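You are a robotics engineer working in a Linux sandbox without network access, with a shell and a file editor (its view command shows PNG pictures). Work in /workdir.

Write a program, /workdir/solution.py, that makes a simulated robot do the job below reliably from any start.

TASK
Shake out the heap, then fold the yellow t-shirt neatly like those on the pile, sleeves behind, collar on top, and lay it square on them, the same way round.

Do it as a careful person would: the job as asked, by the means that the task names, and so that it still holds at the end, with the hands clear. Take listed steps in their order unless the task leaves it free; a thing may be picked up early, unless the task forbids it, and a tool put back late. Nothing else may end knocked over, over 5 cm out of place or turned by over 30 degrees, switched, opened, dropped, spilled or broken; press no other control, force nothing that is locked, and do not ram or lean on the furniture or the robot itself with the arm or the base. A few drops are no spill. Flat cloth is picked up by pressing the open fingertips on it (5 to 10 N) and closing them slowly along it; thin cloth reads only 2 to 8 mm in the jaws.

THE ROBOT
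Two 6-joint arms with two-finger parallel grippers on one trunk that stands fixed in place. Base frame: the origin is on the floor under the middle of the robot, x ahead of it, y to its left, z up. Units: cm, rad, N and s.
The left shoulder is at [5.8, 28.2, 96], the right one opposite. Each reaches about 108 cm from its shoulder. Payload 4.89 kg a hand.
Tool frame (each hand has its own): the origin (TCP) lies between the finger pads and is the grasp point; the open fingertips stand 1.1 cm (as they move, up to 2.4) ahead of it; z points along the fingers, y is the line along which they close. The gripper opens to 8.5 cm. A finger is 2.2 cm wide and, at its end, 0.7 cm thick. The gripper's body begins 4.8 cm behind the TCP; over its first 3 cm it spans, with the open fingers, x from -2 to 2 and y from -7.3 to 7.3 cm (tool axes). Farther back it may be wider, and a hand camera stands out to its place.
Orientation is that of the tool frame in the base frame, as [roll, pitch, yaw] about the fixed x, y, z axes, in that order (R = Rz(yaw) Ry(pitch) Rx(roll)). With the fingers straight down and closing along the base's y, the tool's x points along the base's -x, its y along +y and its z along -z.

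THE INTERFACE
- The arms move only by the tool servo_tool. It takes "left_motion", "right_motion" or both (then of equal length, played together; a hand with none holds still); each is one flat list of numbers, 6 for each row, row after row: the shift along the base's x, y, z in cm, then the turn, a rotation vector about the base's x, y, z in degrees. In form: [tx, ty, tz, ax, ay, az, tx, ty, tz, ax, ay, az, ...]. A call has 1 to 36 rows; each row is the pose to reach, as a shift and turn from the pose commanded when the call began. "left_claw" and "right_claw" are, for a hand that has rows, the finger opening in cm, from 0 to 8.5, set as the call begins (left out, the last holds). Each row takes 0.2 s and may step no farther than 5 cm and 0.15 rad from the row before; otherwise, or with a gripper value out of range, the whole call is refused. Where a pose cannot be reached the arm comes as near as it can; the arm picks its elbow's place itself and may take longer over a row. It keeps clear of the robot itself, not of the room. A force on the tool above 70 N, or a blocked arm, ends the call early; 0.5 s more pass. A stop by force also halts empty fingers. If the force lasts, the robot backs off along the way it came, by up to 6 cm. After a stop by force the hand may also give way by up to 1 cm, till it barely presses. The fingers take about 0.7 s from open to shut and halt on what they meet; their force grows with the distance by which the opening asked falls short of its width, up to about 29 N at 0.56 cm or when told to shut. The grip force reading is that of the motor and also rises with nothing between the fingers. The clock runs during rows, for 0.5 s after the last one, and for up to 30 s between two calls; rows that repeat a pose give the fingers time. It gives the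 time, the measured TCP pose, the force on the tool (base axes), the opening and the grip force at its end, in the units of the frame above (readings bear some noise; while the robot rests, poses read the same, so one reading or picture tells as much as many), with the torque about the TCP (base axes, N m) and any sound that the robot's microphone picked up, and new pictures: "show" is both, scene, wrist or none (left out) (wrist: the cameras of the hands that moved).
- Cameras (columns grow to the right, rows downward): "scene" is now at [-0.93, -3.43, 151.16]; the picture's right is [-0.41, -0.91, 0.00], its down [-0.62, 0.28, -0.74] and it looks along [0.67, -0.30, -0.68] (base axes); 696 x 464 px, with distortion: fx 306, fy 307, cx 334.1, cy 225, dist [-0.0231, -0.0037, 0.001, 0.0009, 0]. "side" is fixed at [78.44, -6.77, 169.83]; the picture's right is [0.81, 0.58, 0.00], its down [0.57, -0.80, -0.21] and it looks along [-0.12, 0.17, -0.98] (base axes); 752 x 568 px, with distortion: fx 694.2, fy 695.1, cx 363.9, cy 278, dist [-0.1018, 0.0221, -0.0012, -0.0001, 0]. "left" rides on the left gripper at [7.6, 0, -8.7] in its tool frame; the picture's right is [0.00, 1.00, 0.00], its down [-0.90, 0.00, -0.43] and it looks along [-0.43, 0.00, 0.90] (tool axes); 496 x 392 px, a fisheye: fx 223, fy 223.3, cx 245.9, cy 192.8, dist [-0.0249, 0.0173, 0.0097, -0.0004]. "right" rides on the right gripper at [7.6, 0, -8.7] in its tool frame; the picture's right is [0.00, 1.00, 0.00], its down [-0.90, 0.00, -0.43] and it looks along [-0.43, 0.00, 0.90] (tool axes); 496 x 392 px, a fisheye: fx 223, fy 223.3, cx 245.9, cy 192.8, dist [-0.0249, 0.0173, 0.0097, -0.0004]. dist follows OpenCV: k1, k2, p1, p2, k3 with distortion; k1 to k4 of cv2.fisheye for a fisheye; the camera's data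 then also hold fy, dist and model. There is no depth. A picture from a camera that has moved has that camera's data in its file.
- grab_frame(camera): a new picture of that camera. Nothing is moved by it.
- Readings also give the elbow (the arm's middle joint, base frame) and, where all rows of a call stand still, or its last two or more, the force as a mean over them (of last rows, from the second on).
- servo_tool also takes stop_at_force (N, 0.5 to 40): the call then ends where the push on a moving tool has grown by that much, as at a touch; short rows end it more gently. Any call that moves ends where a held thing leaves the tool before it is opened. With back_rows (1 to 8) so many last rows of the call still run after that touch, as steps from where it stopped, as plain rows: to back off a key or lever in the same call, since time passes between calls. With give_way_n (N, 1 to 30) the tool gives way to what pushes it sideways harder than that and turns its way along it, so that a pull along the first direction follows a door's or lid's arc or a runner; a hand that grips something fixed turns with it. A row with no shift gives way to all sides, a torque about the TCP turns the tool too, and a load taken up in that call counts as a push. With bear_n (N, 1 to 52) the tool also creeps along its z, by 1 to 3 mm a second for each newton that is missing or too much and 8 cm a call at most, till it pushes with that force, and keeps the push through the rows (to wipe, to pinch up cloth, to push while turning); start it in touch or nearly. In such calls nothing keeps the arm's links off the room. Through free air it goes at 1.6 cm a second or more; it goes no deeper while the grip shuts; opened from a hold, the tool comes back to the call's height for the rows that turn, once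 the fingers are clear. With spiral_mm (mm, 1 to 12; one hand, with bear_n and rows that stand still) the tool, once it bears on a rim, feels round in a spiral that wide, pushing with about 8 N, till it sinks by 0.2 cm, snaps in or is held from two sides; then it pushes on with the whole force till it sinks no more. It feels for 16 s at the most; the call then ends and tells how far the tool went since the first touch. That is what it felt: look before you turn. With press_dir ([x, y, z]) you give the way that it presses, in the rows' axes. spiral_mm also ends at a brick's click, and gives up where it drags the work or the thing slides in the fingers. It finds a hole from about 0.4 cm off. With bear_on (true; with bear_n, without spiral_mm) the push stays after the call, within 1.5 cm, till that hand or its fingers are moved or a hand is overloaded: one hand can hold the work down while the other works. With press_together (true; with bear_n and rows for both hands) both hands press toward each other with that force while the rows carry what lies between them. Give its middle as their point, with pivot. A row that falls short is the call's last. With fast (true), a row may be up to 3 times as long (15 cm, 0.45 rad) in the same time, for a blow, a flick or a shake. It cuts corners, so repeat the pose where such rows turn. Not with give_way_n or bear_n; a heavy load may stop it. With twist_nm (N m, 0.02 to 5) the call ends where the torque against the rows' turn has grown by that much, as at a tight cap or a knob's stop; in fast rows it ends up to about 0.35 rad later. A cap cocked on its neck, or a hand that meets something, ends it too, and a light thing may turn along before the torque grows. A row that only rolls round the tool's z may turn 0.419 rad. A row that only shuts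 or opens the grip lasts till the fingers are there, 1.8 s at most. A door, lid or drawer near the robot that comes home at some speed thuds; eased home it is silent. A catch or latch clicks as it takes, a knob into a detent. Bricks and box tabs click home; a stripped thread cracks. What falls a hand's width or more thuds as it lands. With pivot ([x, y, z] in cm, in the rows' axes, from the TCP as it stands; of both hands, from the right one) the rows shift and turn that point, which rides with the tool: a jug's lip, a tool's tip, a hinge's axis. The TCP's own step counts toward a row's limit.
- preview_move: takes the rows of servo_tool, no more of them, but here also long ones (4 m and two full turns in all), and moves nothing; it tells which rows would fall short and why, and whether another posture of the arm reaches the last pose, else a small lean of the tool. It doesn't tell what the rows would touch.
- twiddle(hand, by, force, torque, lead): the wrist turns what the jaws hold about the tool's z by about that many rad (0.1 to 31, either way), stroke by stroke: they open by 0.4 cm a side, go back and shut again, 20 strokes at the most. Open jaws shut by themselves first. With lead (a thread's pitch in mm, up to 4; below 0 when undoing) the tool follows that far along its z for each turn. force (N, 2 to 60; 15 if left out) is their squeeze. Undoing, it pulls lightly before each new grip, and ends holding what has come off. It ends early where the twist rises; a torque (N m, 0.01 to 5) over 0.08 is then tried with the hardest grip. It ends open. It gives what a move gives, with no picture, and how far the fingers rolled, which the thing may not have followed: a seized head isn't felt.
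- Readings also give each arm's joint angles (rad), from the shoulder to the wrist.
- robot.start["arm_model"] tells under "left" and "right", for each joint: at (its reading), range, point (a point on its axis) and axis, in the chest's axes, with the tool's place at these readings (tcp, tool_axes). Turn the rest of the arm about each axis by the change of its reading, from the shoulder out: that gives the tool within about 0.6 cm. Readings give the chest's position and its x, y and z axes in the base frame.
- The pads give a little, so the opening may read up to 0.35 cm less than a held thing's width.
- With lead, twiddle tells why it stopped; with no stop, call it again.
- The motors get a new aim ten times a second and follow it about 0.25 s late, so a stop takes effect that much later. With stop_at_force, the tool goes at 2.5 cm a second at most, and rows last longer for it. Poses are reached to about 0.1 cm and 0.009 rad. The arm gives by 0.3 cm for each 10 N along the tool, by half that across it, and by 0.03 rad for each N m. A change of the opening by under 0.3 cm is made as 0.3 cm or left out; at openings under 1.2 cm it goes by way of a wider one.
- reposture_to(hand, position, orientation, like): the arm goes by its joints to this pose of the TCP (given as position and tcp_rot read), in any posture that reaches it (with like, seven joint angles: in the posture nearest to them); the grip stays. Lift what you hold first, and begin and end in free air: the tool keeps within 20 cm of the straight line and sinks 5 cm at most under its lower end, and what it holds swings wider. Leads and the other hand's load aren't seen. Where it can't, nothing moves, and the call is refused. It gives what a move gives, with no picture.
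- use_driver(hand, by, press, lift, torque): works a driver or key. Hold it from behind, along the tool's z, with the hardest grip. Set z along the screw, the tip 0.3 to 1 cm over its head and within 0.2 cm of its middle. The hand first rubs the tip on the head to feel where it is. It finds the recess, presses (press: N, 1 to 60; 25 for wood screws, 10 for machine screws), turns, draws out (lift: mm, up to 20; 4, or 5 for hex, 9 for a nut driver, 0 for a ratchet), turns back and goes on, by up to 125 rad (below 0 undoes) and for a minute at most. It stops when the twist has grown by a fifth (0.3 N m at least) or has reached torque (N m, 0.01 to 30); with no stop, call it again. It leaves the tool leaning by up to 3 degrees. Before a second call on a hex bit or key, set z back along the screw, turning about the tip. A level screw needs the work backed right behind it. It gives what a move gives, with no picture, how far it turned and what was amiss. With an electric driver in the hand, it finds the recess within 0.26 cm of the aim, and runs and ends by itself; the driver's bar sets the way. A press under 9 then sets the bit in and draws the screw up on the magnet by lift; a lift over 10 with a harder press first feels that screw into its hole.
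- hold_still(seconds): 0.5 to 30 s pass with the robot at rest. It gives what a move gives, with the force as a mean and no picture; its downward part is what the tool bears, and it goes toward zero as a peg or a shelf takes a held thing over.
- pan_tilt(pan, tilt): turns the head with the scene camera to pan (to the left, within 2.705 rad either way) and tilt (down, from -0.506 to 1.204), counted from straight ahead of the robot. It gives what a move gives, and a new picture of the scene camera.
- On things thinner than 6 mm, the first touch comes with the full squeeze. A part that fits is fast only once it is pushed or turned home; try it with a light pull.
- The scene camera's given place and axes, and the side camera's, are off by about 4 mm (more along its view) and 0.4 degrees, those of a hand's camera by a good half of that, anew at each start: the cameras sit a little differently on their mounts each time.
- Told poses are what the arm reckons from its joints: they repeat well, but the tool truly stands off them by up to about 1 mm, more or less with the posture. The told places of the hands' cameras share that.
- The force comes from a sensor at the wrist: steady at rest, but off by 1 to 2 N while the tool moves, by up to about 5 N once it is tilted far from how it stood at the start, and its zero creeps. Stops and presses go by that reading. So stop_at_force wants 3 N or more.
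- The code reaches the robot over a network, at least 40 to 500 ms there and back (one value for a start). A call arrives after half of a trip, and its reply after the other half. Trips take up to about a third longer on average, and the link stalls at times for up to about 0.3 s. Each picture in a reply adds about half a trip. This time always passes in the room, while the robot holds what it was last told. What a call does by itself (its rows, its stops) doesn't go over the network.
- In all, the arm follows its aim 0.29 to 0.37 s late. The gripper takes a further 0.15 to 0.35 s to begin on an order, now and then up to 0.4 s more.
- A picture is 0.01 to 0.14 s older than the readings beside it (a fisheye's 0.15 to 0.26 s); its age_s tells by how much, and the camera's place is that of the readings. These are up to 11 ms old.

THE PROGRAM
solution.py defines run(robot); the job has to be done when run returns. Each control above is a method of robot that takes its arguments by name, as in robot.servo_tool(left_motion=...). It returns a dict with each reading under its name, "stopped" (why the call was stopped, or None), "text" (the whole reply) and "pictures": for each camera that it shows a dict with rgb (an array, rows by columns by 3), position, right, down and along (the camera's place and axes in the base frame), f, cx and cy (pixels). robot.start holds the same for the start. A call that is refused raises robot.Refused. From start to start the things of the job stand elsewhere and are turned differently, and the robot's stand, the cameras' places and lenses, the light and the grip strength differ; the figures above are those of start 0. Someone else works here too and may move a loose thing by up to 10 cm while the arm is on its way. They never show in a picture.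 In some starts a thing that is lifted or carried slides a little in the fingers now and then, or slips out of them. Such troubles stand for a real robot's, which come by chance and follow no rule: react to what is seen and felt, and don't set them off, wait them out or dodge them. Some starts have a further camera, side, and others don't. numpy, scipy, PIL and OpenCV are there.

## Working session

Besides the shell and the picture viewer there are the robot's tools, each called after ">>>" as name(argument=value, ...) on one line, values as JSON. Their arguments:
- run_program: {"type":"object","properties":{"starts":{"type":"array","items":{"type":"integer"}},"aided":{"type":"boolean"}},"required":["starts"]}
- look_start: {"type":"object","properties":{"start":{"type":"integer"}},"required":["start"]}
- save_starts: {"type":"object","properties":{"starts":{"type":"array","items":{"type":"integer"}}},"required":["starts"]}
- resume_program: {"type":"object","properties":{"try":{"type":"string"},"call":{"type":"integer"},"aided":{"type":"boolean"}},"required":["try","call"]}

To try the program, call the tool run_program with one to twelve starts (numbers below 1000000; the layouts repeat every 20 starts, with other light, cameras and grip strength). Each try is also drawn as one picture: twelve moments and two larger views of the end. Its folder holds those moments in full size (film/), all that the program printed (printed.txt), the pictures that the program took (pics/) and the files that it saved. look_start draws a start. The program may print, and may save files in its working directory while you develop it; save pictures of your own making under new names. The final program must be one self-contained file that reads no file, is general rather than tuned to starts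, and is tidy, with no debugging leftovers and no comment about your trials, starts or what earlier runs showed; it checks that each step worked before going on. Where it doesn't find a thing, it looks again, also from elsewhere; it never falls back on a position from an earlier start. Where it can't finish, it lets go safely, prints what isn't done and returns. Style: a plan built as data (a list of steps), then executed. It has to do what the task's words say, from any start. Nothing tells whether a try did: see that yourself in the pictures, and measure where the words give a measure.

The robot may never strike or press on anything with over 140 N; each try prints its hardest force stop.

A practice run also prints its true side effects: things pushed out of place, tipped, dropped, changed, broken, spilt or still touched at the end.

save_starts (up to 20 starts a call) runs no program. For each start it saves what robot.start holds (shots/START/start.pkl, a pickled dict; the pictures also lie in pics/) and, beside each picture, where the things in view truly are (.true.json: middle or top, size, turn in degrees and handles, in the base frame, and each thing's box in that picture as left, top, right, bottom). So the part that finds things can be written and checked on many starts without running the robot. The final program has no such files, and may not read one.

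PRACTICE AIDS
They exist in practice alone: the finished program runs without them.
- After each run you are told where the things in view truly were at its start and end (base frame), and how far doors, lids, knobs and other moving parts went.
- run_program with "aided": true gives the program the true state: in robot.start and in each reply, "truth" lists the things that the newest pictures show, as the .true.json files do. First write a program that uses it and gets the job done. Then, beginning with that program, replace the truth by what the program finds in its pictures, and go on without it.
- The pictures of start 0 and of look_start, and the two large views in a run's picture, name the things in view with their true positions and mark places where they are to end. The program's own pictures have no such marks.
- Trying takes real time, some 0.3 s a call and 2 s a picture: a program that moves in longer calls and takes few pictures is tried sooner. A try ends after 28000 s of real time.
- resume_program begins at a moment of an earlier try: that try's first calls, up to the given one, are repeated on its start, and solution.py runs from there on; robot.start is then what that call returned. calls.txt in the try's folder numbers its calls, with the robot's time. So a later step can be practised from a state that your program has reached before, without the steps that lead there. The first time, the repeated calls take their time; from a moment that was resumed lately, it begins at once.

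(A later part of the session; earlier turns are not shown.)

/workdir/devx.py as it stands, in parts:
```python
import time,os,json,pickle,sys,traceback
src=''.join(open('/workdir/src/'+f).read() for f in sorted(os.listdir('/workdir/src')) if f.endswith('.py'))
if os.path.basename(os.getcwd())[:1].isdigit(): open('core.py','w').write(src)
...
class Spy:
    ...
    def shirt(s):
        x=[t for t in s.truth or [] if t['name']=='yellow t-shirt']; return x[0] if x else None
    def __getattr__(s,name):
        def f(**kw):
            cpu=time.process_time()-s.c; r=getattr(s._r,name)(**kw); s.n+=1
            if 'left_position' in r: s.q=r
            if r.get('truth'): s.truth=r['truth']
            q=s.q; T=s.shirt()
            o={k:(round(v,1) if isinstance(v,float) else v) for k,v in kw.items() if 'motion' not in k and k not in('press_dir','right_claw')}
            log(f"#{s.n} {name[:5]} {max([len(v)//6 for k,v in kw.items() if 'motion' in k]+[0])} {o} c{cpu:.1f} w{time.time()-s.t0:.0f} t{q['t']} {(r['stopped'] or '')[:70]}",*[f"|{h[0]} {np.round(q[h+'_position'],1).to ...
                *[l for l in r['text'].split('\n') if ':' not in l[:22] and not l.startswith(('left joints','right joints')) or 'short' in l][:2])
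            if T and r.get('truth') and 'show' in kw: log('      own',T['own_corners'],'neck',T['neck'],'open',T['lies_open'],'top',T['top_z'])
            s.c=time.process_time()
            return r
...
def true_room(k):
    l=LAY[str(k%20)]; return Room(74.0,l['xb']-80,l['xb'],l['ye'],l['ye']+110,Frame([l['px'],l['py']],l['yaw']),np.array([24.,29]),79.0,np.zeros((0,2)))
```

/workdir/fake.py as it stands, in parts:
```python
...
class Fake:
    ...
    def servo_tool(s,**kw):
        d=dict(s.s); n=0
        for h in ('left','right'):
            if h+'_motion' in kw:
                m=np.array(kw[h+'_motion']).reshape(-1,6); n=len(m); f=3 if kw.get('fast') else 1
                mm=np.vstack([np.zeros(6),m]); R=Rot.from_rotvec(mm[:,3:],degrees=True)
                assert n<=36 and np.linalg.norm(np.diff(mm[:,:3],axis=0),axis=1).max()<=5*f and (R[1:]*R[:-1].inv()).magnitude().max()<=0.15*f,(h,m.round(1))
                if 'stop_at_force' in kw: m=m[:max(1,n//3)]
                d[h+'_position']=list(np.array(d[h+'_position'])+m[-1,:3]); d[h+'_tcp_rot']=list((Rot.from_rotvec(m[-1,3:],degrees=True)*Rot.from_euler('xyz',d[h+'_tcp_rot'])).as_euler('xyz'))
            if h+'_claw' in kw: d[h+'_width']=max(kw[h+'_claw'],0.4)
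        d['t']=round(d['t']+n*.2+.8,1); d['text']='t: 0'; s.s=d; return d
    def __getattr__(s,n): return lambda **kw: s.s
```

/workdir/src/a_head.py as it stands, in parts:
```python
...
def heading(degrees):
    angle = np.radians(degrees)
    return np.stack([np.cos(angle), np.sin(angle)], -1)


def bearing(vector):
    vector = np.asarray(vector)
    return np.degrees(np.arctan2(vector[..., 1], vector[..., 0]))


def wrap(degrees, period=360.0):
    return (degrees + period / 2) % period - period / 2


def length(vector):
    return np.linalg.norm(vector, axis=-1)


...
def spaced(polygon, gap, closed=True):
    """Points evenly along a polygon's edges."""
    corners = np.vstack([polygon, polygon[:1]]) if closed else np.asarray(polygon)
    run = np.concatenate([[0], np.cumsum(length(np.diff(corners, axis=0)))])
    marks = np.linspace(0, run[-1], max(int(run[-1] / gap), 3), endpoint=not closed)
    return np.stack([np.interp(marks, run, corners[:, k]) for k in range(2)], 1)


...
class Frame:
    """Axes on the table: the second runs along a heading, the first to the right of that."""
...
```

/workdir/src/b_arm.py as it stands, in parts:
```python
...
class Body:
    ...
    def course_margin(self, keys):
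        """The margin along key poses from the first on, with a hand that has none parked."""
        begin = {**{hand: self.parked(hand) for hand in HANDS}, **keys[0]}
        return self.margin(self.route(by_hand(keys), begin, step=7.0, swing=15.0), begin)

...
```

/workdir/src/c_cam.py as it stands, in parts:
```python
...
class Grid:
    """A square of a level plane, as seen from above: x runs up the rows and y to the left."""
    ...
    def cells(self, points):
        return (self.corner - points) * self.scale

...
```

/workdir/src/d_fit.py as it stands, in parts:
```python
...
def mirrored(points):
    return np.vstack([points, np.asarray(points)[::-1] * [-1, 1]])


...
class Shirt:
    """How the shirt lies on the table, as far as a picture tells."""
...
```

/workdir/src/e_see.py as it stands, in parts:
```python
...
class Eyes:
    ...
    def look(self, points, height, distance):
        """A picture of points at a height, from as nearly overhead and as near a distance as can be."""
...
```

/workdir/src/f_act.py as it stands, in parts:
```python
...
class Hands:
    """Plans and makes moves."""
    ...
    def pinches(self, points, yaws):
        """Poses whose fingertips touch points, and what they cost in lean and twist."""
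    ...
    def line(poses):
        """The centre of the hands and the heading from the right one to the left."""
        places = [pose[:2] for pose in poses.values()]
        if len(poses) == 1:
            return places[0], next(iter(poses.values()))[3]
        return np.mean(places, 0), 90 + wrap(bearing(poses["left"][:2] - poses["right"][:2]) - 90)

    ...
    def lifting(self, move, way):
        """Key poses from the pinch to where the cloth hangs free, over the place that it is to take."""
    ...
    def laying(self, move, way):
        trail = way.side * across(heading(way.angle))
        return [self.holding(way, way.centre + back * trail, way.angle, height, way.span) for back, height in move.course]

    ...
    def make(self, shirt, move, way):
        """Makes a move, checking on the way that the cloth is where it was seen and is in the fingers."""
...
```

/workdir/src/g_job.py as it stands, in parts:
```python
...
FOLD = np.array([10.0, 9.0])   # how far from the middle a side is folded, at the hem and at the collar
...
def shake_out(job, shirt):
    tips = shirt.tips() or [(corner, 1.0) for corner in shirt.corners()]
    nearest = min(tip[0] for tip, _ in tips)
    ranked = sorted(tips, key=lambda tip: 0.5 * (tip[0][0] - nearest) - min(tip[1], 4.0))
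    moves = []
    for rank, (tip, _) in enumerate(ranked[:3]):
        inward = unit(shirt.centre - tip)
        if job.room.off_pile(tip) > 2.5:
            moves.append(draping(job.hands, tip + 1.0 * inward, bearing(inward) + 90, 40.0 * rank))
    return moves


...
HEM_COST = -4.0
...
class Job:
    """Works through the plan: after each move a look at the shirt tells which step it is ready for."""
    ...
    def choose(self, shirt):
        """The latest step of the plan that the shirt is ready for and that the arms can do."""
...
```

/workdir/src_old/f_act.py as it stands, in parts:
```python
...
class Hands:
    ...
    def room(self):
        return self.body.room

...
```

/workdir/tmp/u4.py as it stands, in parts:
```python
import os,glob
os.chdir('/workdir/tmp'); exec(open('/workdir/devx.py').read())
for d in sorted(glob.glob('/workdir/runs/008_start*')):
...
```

```bash
cd /workdir; sed -i 's/- min(tip\[1\], 4.0))/- min(tip[1], 2.5))/; s/tip + 1.0 \* inward/tip + 1.7 * inward/' src/g_job.py
cat > tmp/dry.py <<'E'
import os,glob,sys
os.chdir('/workdir/tmp'); exec(open('/workdir/devx.py').read())
sys.path.insert(0,'/workdir'); from fake import Fake
class FS:
    def __init__(s,place,poly,prt):
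        s.grid=g=Grid(place.out(np.mean(poly,0)),48,4)
        def fill(P):
            m=np.zeros((g.size,g.size),np.uint8); cv2.fillPoly(m,[(g.cells(place.out(P))[:,::-1]*8).astype(np.int32)],1,shift=3); return m>0
        s.mask=fill(poly); s.seen=np.ones_like(s.mask); el=lambda v,a,b: fill(np.array([0,v])+heading(np.arange(0,360,20))*[a,b])&prt
        r,d=el(29.3,2.8,1.5),el(22,5.3,2); s.yellow=s.mask&~r&~d; s.red=r*0.6; s.blue=s.yellow*-0.8; s.light=d*-0.9
def half(f): return np.array([(0,0),(f[0],0),(f[1],45.7),*PATTERN[6:]])
def draw(im,P,c,closed=True): cv2.polylines(im,[((np.array([125,100])-P)[:,::-1]*2.2*8).astype(np.int32)],closed,c,1,cv2.LINE_AA,3)
ims=[]
if len(sys.argv)>2: HEM_COST=float(sys.argv[2])
for k in eval(sys.argv[1]):
    f=Fake(k); job=Job(f); b=job.body; room=b.room=job.room=true_room(k); room.left=room.right+145; H=job.hands=Hands(b,job.eyes)
    job.eyes.still_there=lambda *a:True; job.eyes.view_pile=lambda:(Frame(room.board.out([0,-.5]),room.board.yaw),np.array([20.5,22.5]),None)
    T=[t for t in f.start['truth'] if t['name']=='yellow t-shirt'][0]; c=np.array(T['centre'][:2]); tip=np.array(T['own_corners'][2][:2])
    poly=heading(np.arange(-80,261,20))*9; poly=np.vstack([poly,[(-1.4,-11.5),(1.4,-11.5)]]); fs=FS(Frame(c,bearing(c-tip)),poly,False)
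    im=np.full((250,340,3),255,np.uint8); draw(im,room.board.out(box(room.board_size)),(0,0,0)); draw(im,np.array([(room.front,room.right),(room.back,room.right),(room.back,room.left),(room.front,room.left)]),(0,0,0))
    out=[]
    for it in range(7):
        sh=Shirt(fs,fs.mask); t=time.process_time()
        job.eyes.look(spaced(sh.outline,6.0),74,26)
        try: n,move,way=job.choose(sh)
        except Setback as e: out.append('FAIL '+str(e)); break
        t=time.process_time()-t; job.tried[n]+=1
        keys=[way.pinches,*H.lifting(move,way),*H.laying(move,way)]
        pin=' '.join('%d/%d'%(abs(wrap(p[3]+90-move.closings[0 if len(way.pinches)==1 else int(np.argmin(length(move.points-p[:2])))],180)),length(p[4:])) for p in way.pinches.values())
        out.append(f"{'ABCDEF'[n]}{'h' if n==2 and abs(move.marks[0,1]-move.marks[1,1])<5 else ''} {H.line(way.pinches)[1]:.0f}>{way.angle:.0f}{'+' if way.side>0 else '-'} [{pin}] L{max(length(p[4:]) for q in keys for p in q.values()):.0f}/{max(length(p[4:]) for p in keys[-1].values()):.0f} m{b.course_margin(keys):.1f} {t:.1f}s")
        try: H.make(sh,move,way)
        except Setback as e: out.append('SETBACK '+str(e))
        H.touches=[74.]; room.height=74.
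        if n==5: break
        s=np.sign(move.marks[0,0]); Fh=FOLD+.5
        poly=[np.array([(0,-2),(8,18),(9,43),(1,41),(-7,22)]),mirrored([(17.6,0),(17.6,28),(27,33),(25,35)]),mirrored(PATTERN),np.vstack([half(Fh)*[s,1],PATTERN[::-1]*[-s,1]]),mirrored(half(Fh))][n]
        fs=FS(way.place,poly,n>=2); draw(im,way.place.out(poly),[(200,200,200),(255,150,0),(0,170,0),(0,0,255),(255,0,255)][n])
    print(k,int(f.s['t']),' | '.join(out),flush=True); cv2.putText(im,str(k),(3,14),0,.5,(0,0,255),1); ims.append(im)
while len(ims)%5: ims.append(ims[0]*0)
cv2.imwrite('dry%s.png'%sys.argv[1][6:8].strip(',)'),np.vstack([np.hstack(ims[i:i+5]) for i in range(0,len(ims),5)]))
E
export OMP_NUM_THREADS=1 OPENBLAS_NUM_THREADS=1; (python3 tmp/dry.py 'range(0,10)' > tmp/d0.txt 2>&1 &) ; time python3 tmp/dry.py 'range(10,20)' > tmp/d1.txt 2>&1; sleep 15; cat tmp/d0.txt tmp/d1.txt
```

```text
0 154 A 15>10+ [0/0] L30/0 m1.2 0.2s | B 90>68+ [0/0 0/0] L24/0 m1.2 0.5s | SETBACK a move fell short | Ch 67>90- [0/0 0/0] L36/0 m0.8 1.0s | SETBACK a move fell short | D 181>90- [0/0 0/0] L30/0 m0.5 0.7s | E 87>87+ [0/0 0/0] L0/0 m2.6 0.2s | F -1>91- [0/0 0/15] L24/0 m0.2 0.5s
1 153 A 17>20+ [0/0] L24/0 m1.1 0.2s | B 100>75+ [0/0 0/0] L24/0 m1.2 0.4s | SETBACK a move fell short | Ch 75>90- [0/0 0/0] L30/0 m0.7 1.0s | SETBACK a move fell short | D 181>90- [0/10 0/0] L30/0 m0.3 0.7s | E 87>87+ [0/0 0/0] L0/0 m2.6 0.2s | F -1>93- [0/0 0/15] L18/0 m-0.3 0.6s
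2 136 A 0>0+ [0/0] L6/0 m0.8 0.2s | B 79>75+ [0/0 0/0] L18/0 m0.7 0.4s | SETBACK a move fell short | Ch 75>52- [0/0 0/0] L36/6 m1.0 1.0s | SETBACK a move fell short | D 143>98- [0/0 30/25] L36/0 m0.8 0.5s | SETBACK a move fell short | E 95>95+ [0/0 0/0] L0/0 m2.6 0.2s | F 6>88- [0/0 0/14] L15/0 m0.4 0.7s
3 156 A 7>10+ [0/0] L24/0 m1.4 0.2s | B 90>82+ [0/0 0/0] L24/0 m0.9 0.4s | SETBACK a move fell short | Ch 82>105- [0/0 0/0] L24/0 m1.1 1.1s | SETBACK a move fell short | D 14>90- [0/0 0/0] L30/0 m0.6 0.7s | E 93>93+ [0/0 0/0] L0/0 m2.6 0.2s | F 181>103- [0/20 0/5] L36/0 m0.4 0.9s
4 153 A 33>30+ [0/0] L30/0 m2.1 0.2s | B 109>90+ [0/0 0/0] L18/0 m0.9 0.9s | SETBACK a move fell short | Ch 90>52- [0/0 0/0] L30/18 m1.0 1.4s | SETBACK a move fell short | D 144>98- [0/0 0/0] L24/0 m1.1 0.5s | E 95>95+ [0/0 0/0] L0/0 m2.6 0.2s | F 6>88- [0/0 0/10] L12/0 m0.7 0.7s
5 135 A 12>10+ [0/0] L12/0 m1.0 0.2s | B 90>75+ [0/0 0/0] L24/0 m0.8 0.4s | SETBACK a move fell short | C 149>165- [0/0 0/0] L42/0 m1.1 1.1s | SETBACK a move fell short | D 178>90+ [0/10 0/5] L30/6 m0.8 0.8s | SETBACK a move fell short | E 93>93- [0/0 0/0] L6/0 m1.4 0.2s | F 1>82- [0/0 0/15] L18/0 m-0.3 0.5s
6 150 A 13>10+ [0/0] L30/0 m1.5 0.2s | B 90>75+ [0/0 0/0] L18/0 m1.7 0.4s | SETBACK a move fell short | Ch 75>90- [0/0 0/0] L18/0 m1.0 0.8s | SETBACK a move fell short | D 181>98- [0/30 0/0] L60/0 m0.5 0.9s | E 95>95+ [0/0 7/20] L20/6 m1.2 0.1s | F 6>85- [0/0 0/14] L18/0 m0.4 0.5s
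7 153 A 6>10+ [0/0] L24/0 m1.5 0.2s | B 90>90+ [0/0 0/0] L18/0 m1.3 0.5s | SETBACK a move fell short | Ch 90>52- [0/0 0/0] L30/12 m1.1 1.4s | SETBACK a move fell short | D 144>105- [0/0 0/0] L48/0 m0.9 0.5s | E 102>102+ [0/0 0/0] L0/0 m1.4 0.2s | F 14>92- [0/0 0/10] L12/0 m1.0 0.3s
8 148 A 11>10+ [0/0] L18/0 m1.6 0.2s | B 90>75+ [0/0 0/0] L24/6 m1.0 0.4s | SETBACK a move fell short | C 149>82- [0/0 0/10] L48/0 m0.8 1.0s | SETBACK a move fell short | D 98>90- [0/0 0/0] L36/0 m0.8 0.6s | E 87>87+ [0/0 0/0] L0/0 m2.6 0.1s | F -1>83- [0/5 0/10] L18/0 m0.4 0.5s
9 140 A -10>10+ [0/0] L18/0 m1.0 0.2s | B 90>68+ [0/0 0/0] L30/6 m0.9 0.4s | SETBACK a move fell short | C 141>165- [0/0 7/15] L48/0 m1.0 1.0s | SETBACK a move fell short | D 178>90+ [0/9 0/15] L36/6 m0.6 0.8s | SETBACK a move fell short | E 93>93- [0/0 0/0] L6/0 m1.0 0.2s | F 1>99- [30/5 0/25] L25/0 m0.3 0.5s
10 145 A 3>0+ [0/0] L24/0 m0.8 0.2s | B 79>90+ [0/0 0/0] L30/24 m1.1 0.4s | SETBACK a move fell short | Ch 90>82- [0/0 0/0] L36/0 m1.0 0.8s | SETBACK a move fell short | D 174>90- [0/0 0/0] L42/0 m0.8 0.7s | E 87>87+ [0/0 0/0] L0/0 m1.8 0.1s | F -1>90- [0/5 0/10] L18/0 m0.4 0.4s
11 141 A 22>20+ [0/0] L30/0 m1.5 0.2s | B 100>82+ [0/0 0/0] L24/0 m1.2 0.4s | SETBACK a move fell short | Ch 82>52- [0/0 0/0] L30/12 m1.0 1.0s | SETBACK a move fell short | D 144>105- [0/0 0/5] L48/0 m0.8 0.5s | SETBACK a move fell short | E 102>102+ [0/0 0/0] L0/0 m0.9 0.2s | F 14>91- [0/0 0/10] L12/0 m0.4 0.4s
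12 152 A 0>0+ [0/0] L42/0 m1.0 0.2s | B 79>75+ [0/0 0/0] L24/0 m1.7 0.4s | SETBACK a move fell short | Ch 75>45- [0/0 0/0] L30/0 m0.9 0.8s | SETBACK a move fell short | D 136>105- [0/0 0/0] L42/0 m1.0 0.6s | E 102>102+ [0/0 0/0] L0/0 m2.6 0.1s | F 14>92- [0/5 0/10] L18/0 m0.1 0.4s
13 152 A -7>-10+ [0/0] L18/0 m1.2 0.2s | B 69>90+ [0/0 0/0] L48/48 m0.4 0.6s | SETBACK a move fell short | C -16>75+ [0/5 15/15] L48/6 m0.1 2.3s | SETBACK a move fell short | D 90>30+ [0/0 0/0] L24/0 m0.8 0.5s | E 27>27- [0/0 0/0] L0/0 m2.6 0.1s | F 118>76- [0/0 7/20] L54/54 m0.1 0.3s
14 138 A 29>10+ [0/0] L12/0 m0.8 0.2s | B 90>75+ [0/0 0/0] L24/6 m1.1 0.5s | SETBACK a move fell short | C 149>158- [0/0 0/20] L48/0 m1.0 1.1s | SETBACK a move fell short | D 170>90+ [0/5 0/10] L30/6 m0.1 0.7s | SETBACK a move fell short | E 93>93- [0/0 0/0] L6/0 m0.9 0.2s | F 1>87- [0/4 0/24] L25/0 m0.4 0.5s
15 145 A 3>10+ [0/0] L18/0 m1.4 0.2s | B 90>75+ [0/0 0/0] L24/6 m0.8 0.5s | SETBACK a move fell short | C 149>158- [0/0 7/10] L54/0 m0.6 1.1s | SETBACK a move fell short | D 173>90- [0/0 0/0] L30/0 m-0.3 0.9s | E 87>87+ [0/0 0/0] L0/0 m2.6 0.2s | F -1>80- [0/0 0/14] L18/0 m0.4 0.5s
16 144 A 34>10+ [0/0] L18/0 m1.3 0.2s | B 90>90+ [0/0 0/0] L24/0 m1.0 0.5s | SETBACK a move fell short | C -16>75+ [22/0 0/0] L6/0 m-0.1 1.7s | SETBACK a move fell short | D 87>82- [0/0 0/0] L36/0 m1.0 0.6s | E 85>85+ [0/0 0/0] L0/0 m2.6 0.1s | F 173>92- [0/20 30/20] L36/0 m0.8 0.9s
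17 137 A -10>0+ [0/0] L12/0 m2.0 0.2s | B 79>75+ [0/0 0/0] L24/0 m1.4 0.5s | SETBACK a move fell short | Ch 75>52- [0/0 0/0] L36/6 m0.8 1.3s | SETBACK a move fell short | D 143>98- [0/0 22/25] L36/0 m0.8 0.5s | SETBACK a move fell short | E 95>95+ [0/0 0/0] L0/0 m2.6 0.2s | F 6>89- [0/0 0/15] L15/0 m0.4 0.7s
18 137 A -0>10+ [0/0] L24/0 m1.1 0.2s | B 90>90+ [0/0 0/0] L24/0 m0.9 0.4s | SETBACK a move fell short | Ch 90>82- [0/0 0/0] L30/0 m0.7 1.4s | SETBACK a move fell short | D 174>90- [0/5 0/5] L48/0 m0.9 0.6s | SETBACK a move fell short | E 87>87+ [0/0 0/0] L0/0 m1.0 0.1s | F -1>87- [0/4 0/10] L18/0 m0.4 0.4s
19 144 A 26>30+ [0/0] L18/0 m1.1 0.2s | B 109>75+ [0/0 0/0] L24/0 m1.1 0.4s | SETBACK a move fell short | Ch 75>52- [0/0 0/0] L30/24 m0.9 0.8s | SETBACK a move fell short | D 144>90- [0/0 7/10] L30/0 m0.8 0.5s | SETBACK a move fell short | E 87>87+ [0/0 0/0] L0/0 m2.6 0.2s | F -1>75- [0/0 0/15] L15/0 m0.4 0.9s
real	0m42.173s
user	0m40.387s
sys	0m1.499s
```

```bash
cd /workdir; python3 - <<'E'
s=open('fake.py').read()
s=s.replace("d['text']='t: 0';","d['text']='t: 0'; d['stopped']='force' if 'stop_at_force' in kw else None;").replace("m=m[:max(1,n//3)]","m=m[:max(1,2*n//3)]")
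open('fake.py','w').write(s)
E
export OMP_NUM_THREADS=1 OPENBLAS_NUM_THREADS=1; (python3 tmp/dry.py 'range(0,10)' > tmp/d0.txt 2>&1 &) ; python3 tmp/dry.py 'range(10,20)' > tmp/d1.txt 2>&1; sleep 8; cat tmp/d0.txt tmp/d1.txt | cut -c1-300; python3 -c "
import cv2,numpy as np; cv2.imwrite('tmp/a.png',np.vstack([cv2.imread('tmp/dry0.png'),cv2.imread('tmp/dry10.png')]))"
```

```text
0 178 A 15>10+ [0/0] L30/0 m1.2 0.2s | B 90>68+ [0/0 0/0] L24/0 m1.2 0.4s | Ch 67>90- [0/0 0/0] L36/0 m0.8 1.0s | D 181>90- [0/0 0/0] L30/0 m0.5 0.7s | E 87>87+ [0/0 0/0] L0/0 m2.6 0.2s | F -1>91- [0/0 0/15] L24/0 m0.2 0.4s
1 177 A 17>20+ [0/0] L24/0 m1.1 0.2s | B 100>75+ [0/0 0/0] L24/0 m1.2 0.4s | Ch 75>90- [0/0 0/0] L30/0 m0.7 1.0s | D 181>90- [0/10 0/0] L30/0 m0.3 0.6s | E 87>87+ [0/0 0/0] L0/0 m2.6 0.2s | F -1>93- [0/0 0/15] L18/0 m-0.3 0.7s
2 170 A 0>0+ [0/0] L6/0 m0.8 0.2s | B 79>75+ [0/0 0/0] L18/0 m0.7 0.4s | Ch 75>52- [0/0 0/0] L36/6 m1.0 1.1s | D 143>98- [0/0 30/25] L36/0 m0.8 0.4s | E 95>95+ [0/0 0/0] L0/0 m2.6 0.2s | F 6>88- [0/0 0/14] L15/0 m0.4 0.7s
3 180 A 7>10+ [0/0] L24/0 m1.4 0.2s | B 90>82+ [0/0 0/0] L24/0 m0.9 0.4s | Ch 82>105- [0/0 0/0] L24/0 m1.1 1.1s | D 14>90- [0/0 0/0] L30/0 m0.6 0.7s | E 93>93+ [0/0 0/0] L0/0 m2.6 0.2s | F 181>103- [0/20 0/5] L36/0 m0.4 1.1s
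4 177 A 33>30+ [0/0] L30/0 m2.1 0.2s | B 109>90+ [0/0 0/0] L18/0 m0.9 0.9s | Ch 90>52- [0/0 0/0] L30/18 m1.0 1.4s | D 144>98- [0/0 0/0] L24/0 m1.1 0.5s | E 95>95+ [0/0 0/0] L0/0 m2.6 0.2s | F 6>88- [0/0 0/10] L12/0 m0.7 0.8s
5 167 A 12>10+ [0/0] L12/0 m1.0 0.2s | B 90>75+ [0/0 0/0] L24/0 m0.8 0.4s | C 149>165- [0/0 0/0] L42/0 m1.1 1.0s | D 178>90+ [0/10 0/5] L30/6 m0.8 0.7s | E 93>93- [0/0 0/0] L6/0 m1.4 0.2s | F 1>82- [0/0 0/15] L18/0 m-0.3 0.4s
6 174 A 13>10+ [0/0] L30/0 m1.5 0.2s | B 90>75+ [0/0 0/0] L18/0 m1.7 0.4s | Ch 75>90- [0/0 0/0] L18/0 m1.0 0.7s | D 181>98- [0/30 0/0] L60/0 m0.5 0.9s | E 95>95+ [0/0 7/20] L20/6 m1.2 0.1s | F 6>85- [0/0 0/14] L18/0 m0.4 0.5s
7 177 A 6>10+ [0/0] L24/0 m1.5 0.2s | B 90>90+ [0/0 0/0] L18/0 m1.3 0.4s | Ch 90>52- [0/0 0/0] L30/12 m1.1 1.3s | D 144>105- [0/0 0/0] L48/0 m0.9 0.5s | E 102>102+ [0/0 0/0] L0/0 m1.4 0.3s | F 14>92- [0/0 0/10] L12/0 m1.0 0.5s
8 170 A 11>10+ [0/0] L18/0 m1.6 0.2s | B 90>75+ [0/0 0/0] L24/6 m1.0 0.5s | C 149>82- [0/0 0/10] L48/0 m0.8 1.1s | D 98>90- [0/0 0/0] L36/0 m0.8 0.6s | E 87>87+ [0/0 0/0] L0/0 m2.6 0.1s | F -1>83- [0/5 0/10] L18/0 m0.4 0.6s
9 172 A -10>10+ [0/0] L18/0 m1.0 0.2s | B 90>68+ [0/0 0/0] L30/6 m0.9 0.4s | C 141>165- [0/0 7/15] L48/0 m1.0 1.0s | D 178>90+ [0/9 0/15] L36/6 m0.6 0.8s | E 93>93- [0/0 0/0] L6/0 m1.0 0.2s | F 1>99- [30/5 0/25] L25/0 m0.3 0.4s
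10 168 A 3>0+ [0/0] L24/0 m0.8 0.2s | B 79>90+ [0/0 0/0] L30/24 m1.1 0.4s | Ch 90>82- [0/0 0/0] L36/0 m1.0 0.8s | D 174>90- [0/0 0/0] L42/0 m0.8 0.8s | E 87>87+ [0/0 0/0] L0/0 m1.8 0.1s | F -1>90- [0/5 0/10] L18/0 m0.4 0.5s
11 174 A 22>20+ [0/0] L30/0 m1.5 0.2s | B 100>82+ [0/0 0/0] L24/0 m1.2 0.4s | Ch 82>52- [0/0 0/0] L30/12 m1.0 1.1s | D 144>105- [0/0 0/5] L48/0 m0.8 0.5s | E 102>102+ [0/0 0/0] L0/0 m0.9 0.2s | F 14>91- [0/0 0/10] L12/0 m0.4 0.5s
12 177 A 0>0+ [0/0] L42/0 m1.0 0.2s | B 79>75+ [0/0 0/0] L24/0 m1.7 0.4s | Ch 75>45- [0/0 0/0] L30/0 m0.9 0.8s | D 136>105- [0/0 0/0] L42/0 m1.0 0.6s | E 102>102+ [0/0 0/0] L0/0 m2.6 0.1s | F 14>92- [0/5 0/10] L18/0 m0.1 0.4s
13 173 A -7>-10+ [0/0] L18/0 m1.2 0.2s | B 69>90+ [0/0 0/0] L48/48 m0.4 0.6s | C -16>75+ [0/5 15/15] L48/6 m0.1 2.6s | D 90>30+ [0/0 0/0] L24/0 m0.8 0.5s | E 27>27- [0/0 0/0] L0/0 m2.6 0.1s | F 118>76- [0/0 7/20] L54/54 m0.1 0.3s
14 171 A 29>10+ [0/0] L12/0 m0.8 0.2s | B 90>75+ [0/0 0/0] L24/6 m1.1 0.5s | C 149>158- [0/0 0/20] L48/0 m1.0 1.1s | D 170>90+ [0/5 0/10] L30/6 m0.1 0.7s | E 93>93- [0/0 0/0] L6/0 m0.9 0.2s | F 1>87- [0/4 0/24] L25/0 m0.4 0.6s
15 168 A 3>10+ [0/0] L18/0 m1.4 0.2s | B 90>75+ [0/0 0/0] L24/6 m0.8 0.5s | C 149>158- [0/0 7/10] L54/0 m0.6 1.1s | D 173>90- [0/0 0/0] L30/0 m-0.3 0.8s | E 87>87+ [0/0 0/0] L0/0 m2.6 0.2s | F -1>80- [0/0 0/14] L18/0 m0.4 0.5s
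16 168 A 34>10+ [0/0] L18/0 m1.3 0.2s | B 90>90+ [0/0 0/0] L24/0 m1.0 0.4s | C -16>75+ [22/0 0/0] L6/0 m-0.1 1.7s | D 87>82- [0/0 0/0] L36/0 m1.0 0.6s | E 85>85+ [0/0 0/0] L0/0 m2.6 0.1s | F 173>92- [0/20 30/20] L36/0 m0.8 1.0s
17 171 A -10>0+ [0/0] L12/0 m2.0 0.2s | B 79>75+ [0/0 0/0] L24/0 m1.4 0.4s | Ch 75>52- [0/0 0/0] L36/6 m0.8 1.3s | D 143>98- [0/0 22/25] L36/0 m0.8 0.5s | E 95>95+ [0/0 0/0] L0/0 m2.6 0.2s | F 6>89- [0/0 0/15] L15/0 m0.4 0.7s
18 170 A -0>10+ [0/0] L24/0 m1.1 0.2s | B 90>90+ [0/0 0/0] L24/0 m0.9 0.4s | Ch 90>82- [0/0 0/0] L30/0 m0.7 1.5s | D 174>90- [0/5 0/5] L48/0 m0.9 0.6s | E 87>87+ [0/0 0/0] L0/0 m1.0 0.1s | F -1>87- [0/4 0/10] L18/0 m0.4 0.4s
19 178 A 26>30+ [0/0] L18/0 m1.1 0.2s | B 109>75+ [0/0 0/0] L24/0 m1.1 0.4s | Ch 75>52- [0/0 0/0] L30/24 m0.9 0.9s | D 144>90- [0/0 7/10] L30/0 m0.8 0.5s | E 87>87+ [0/0 0/0] L0/0 m2.6 0.2s | F -1>75- [0/0 0/15] L15/0 m0.4 0.7s
```

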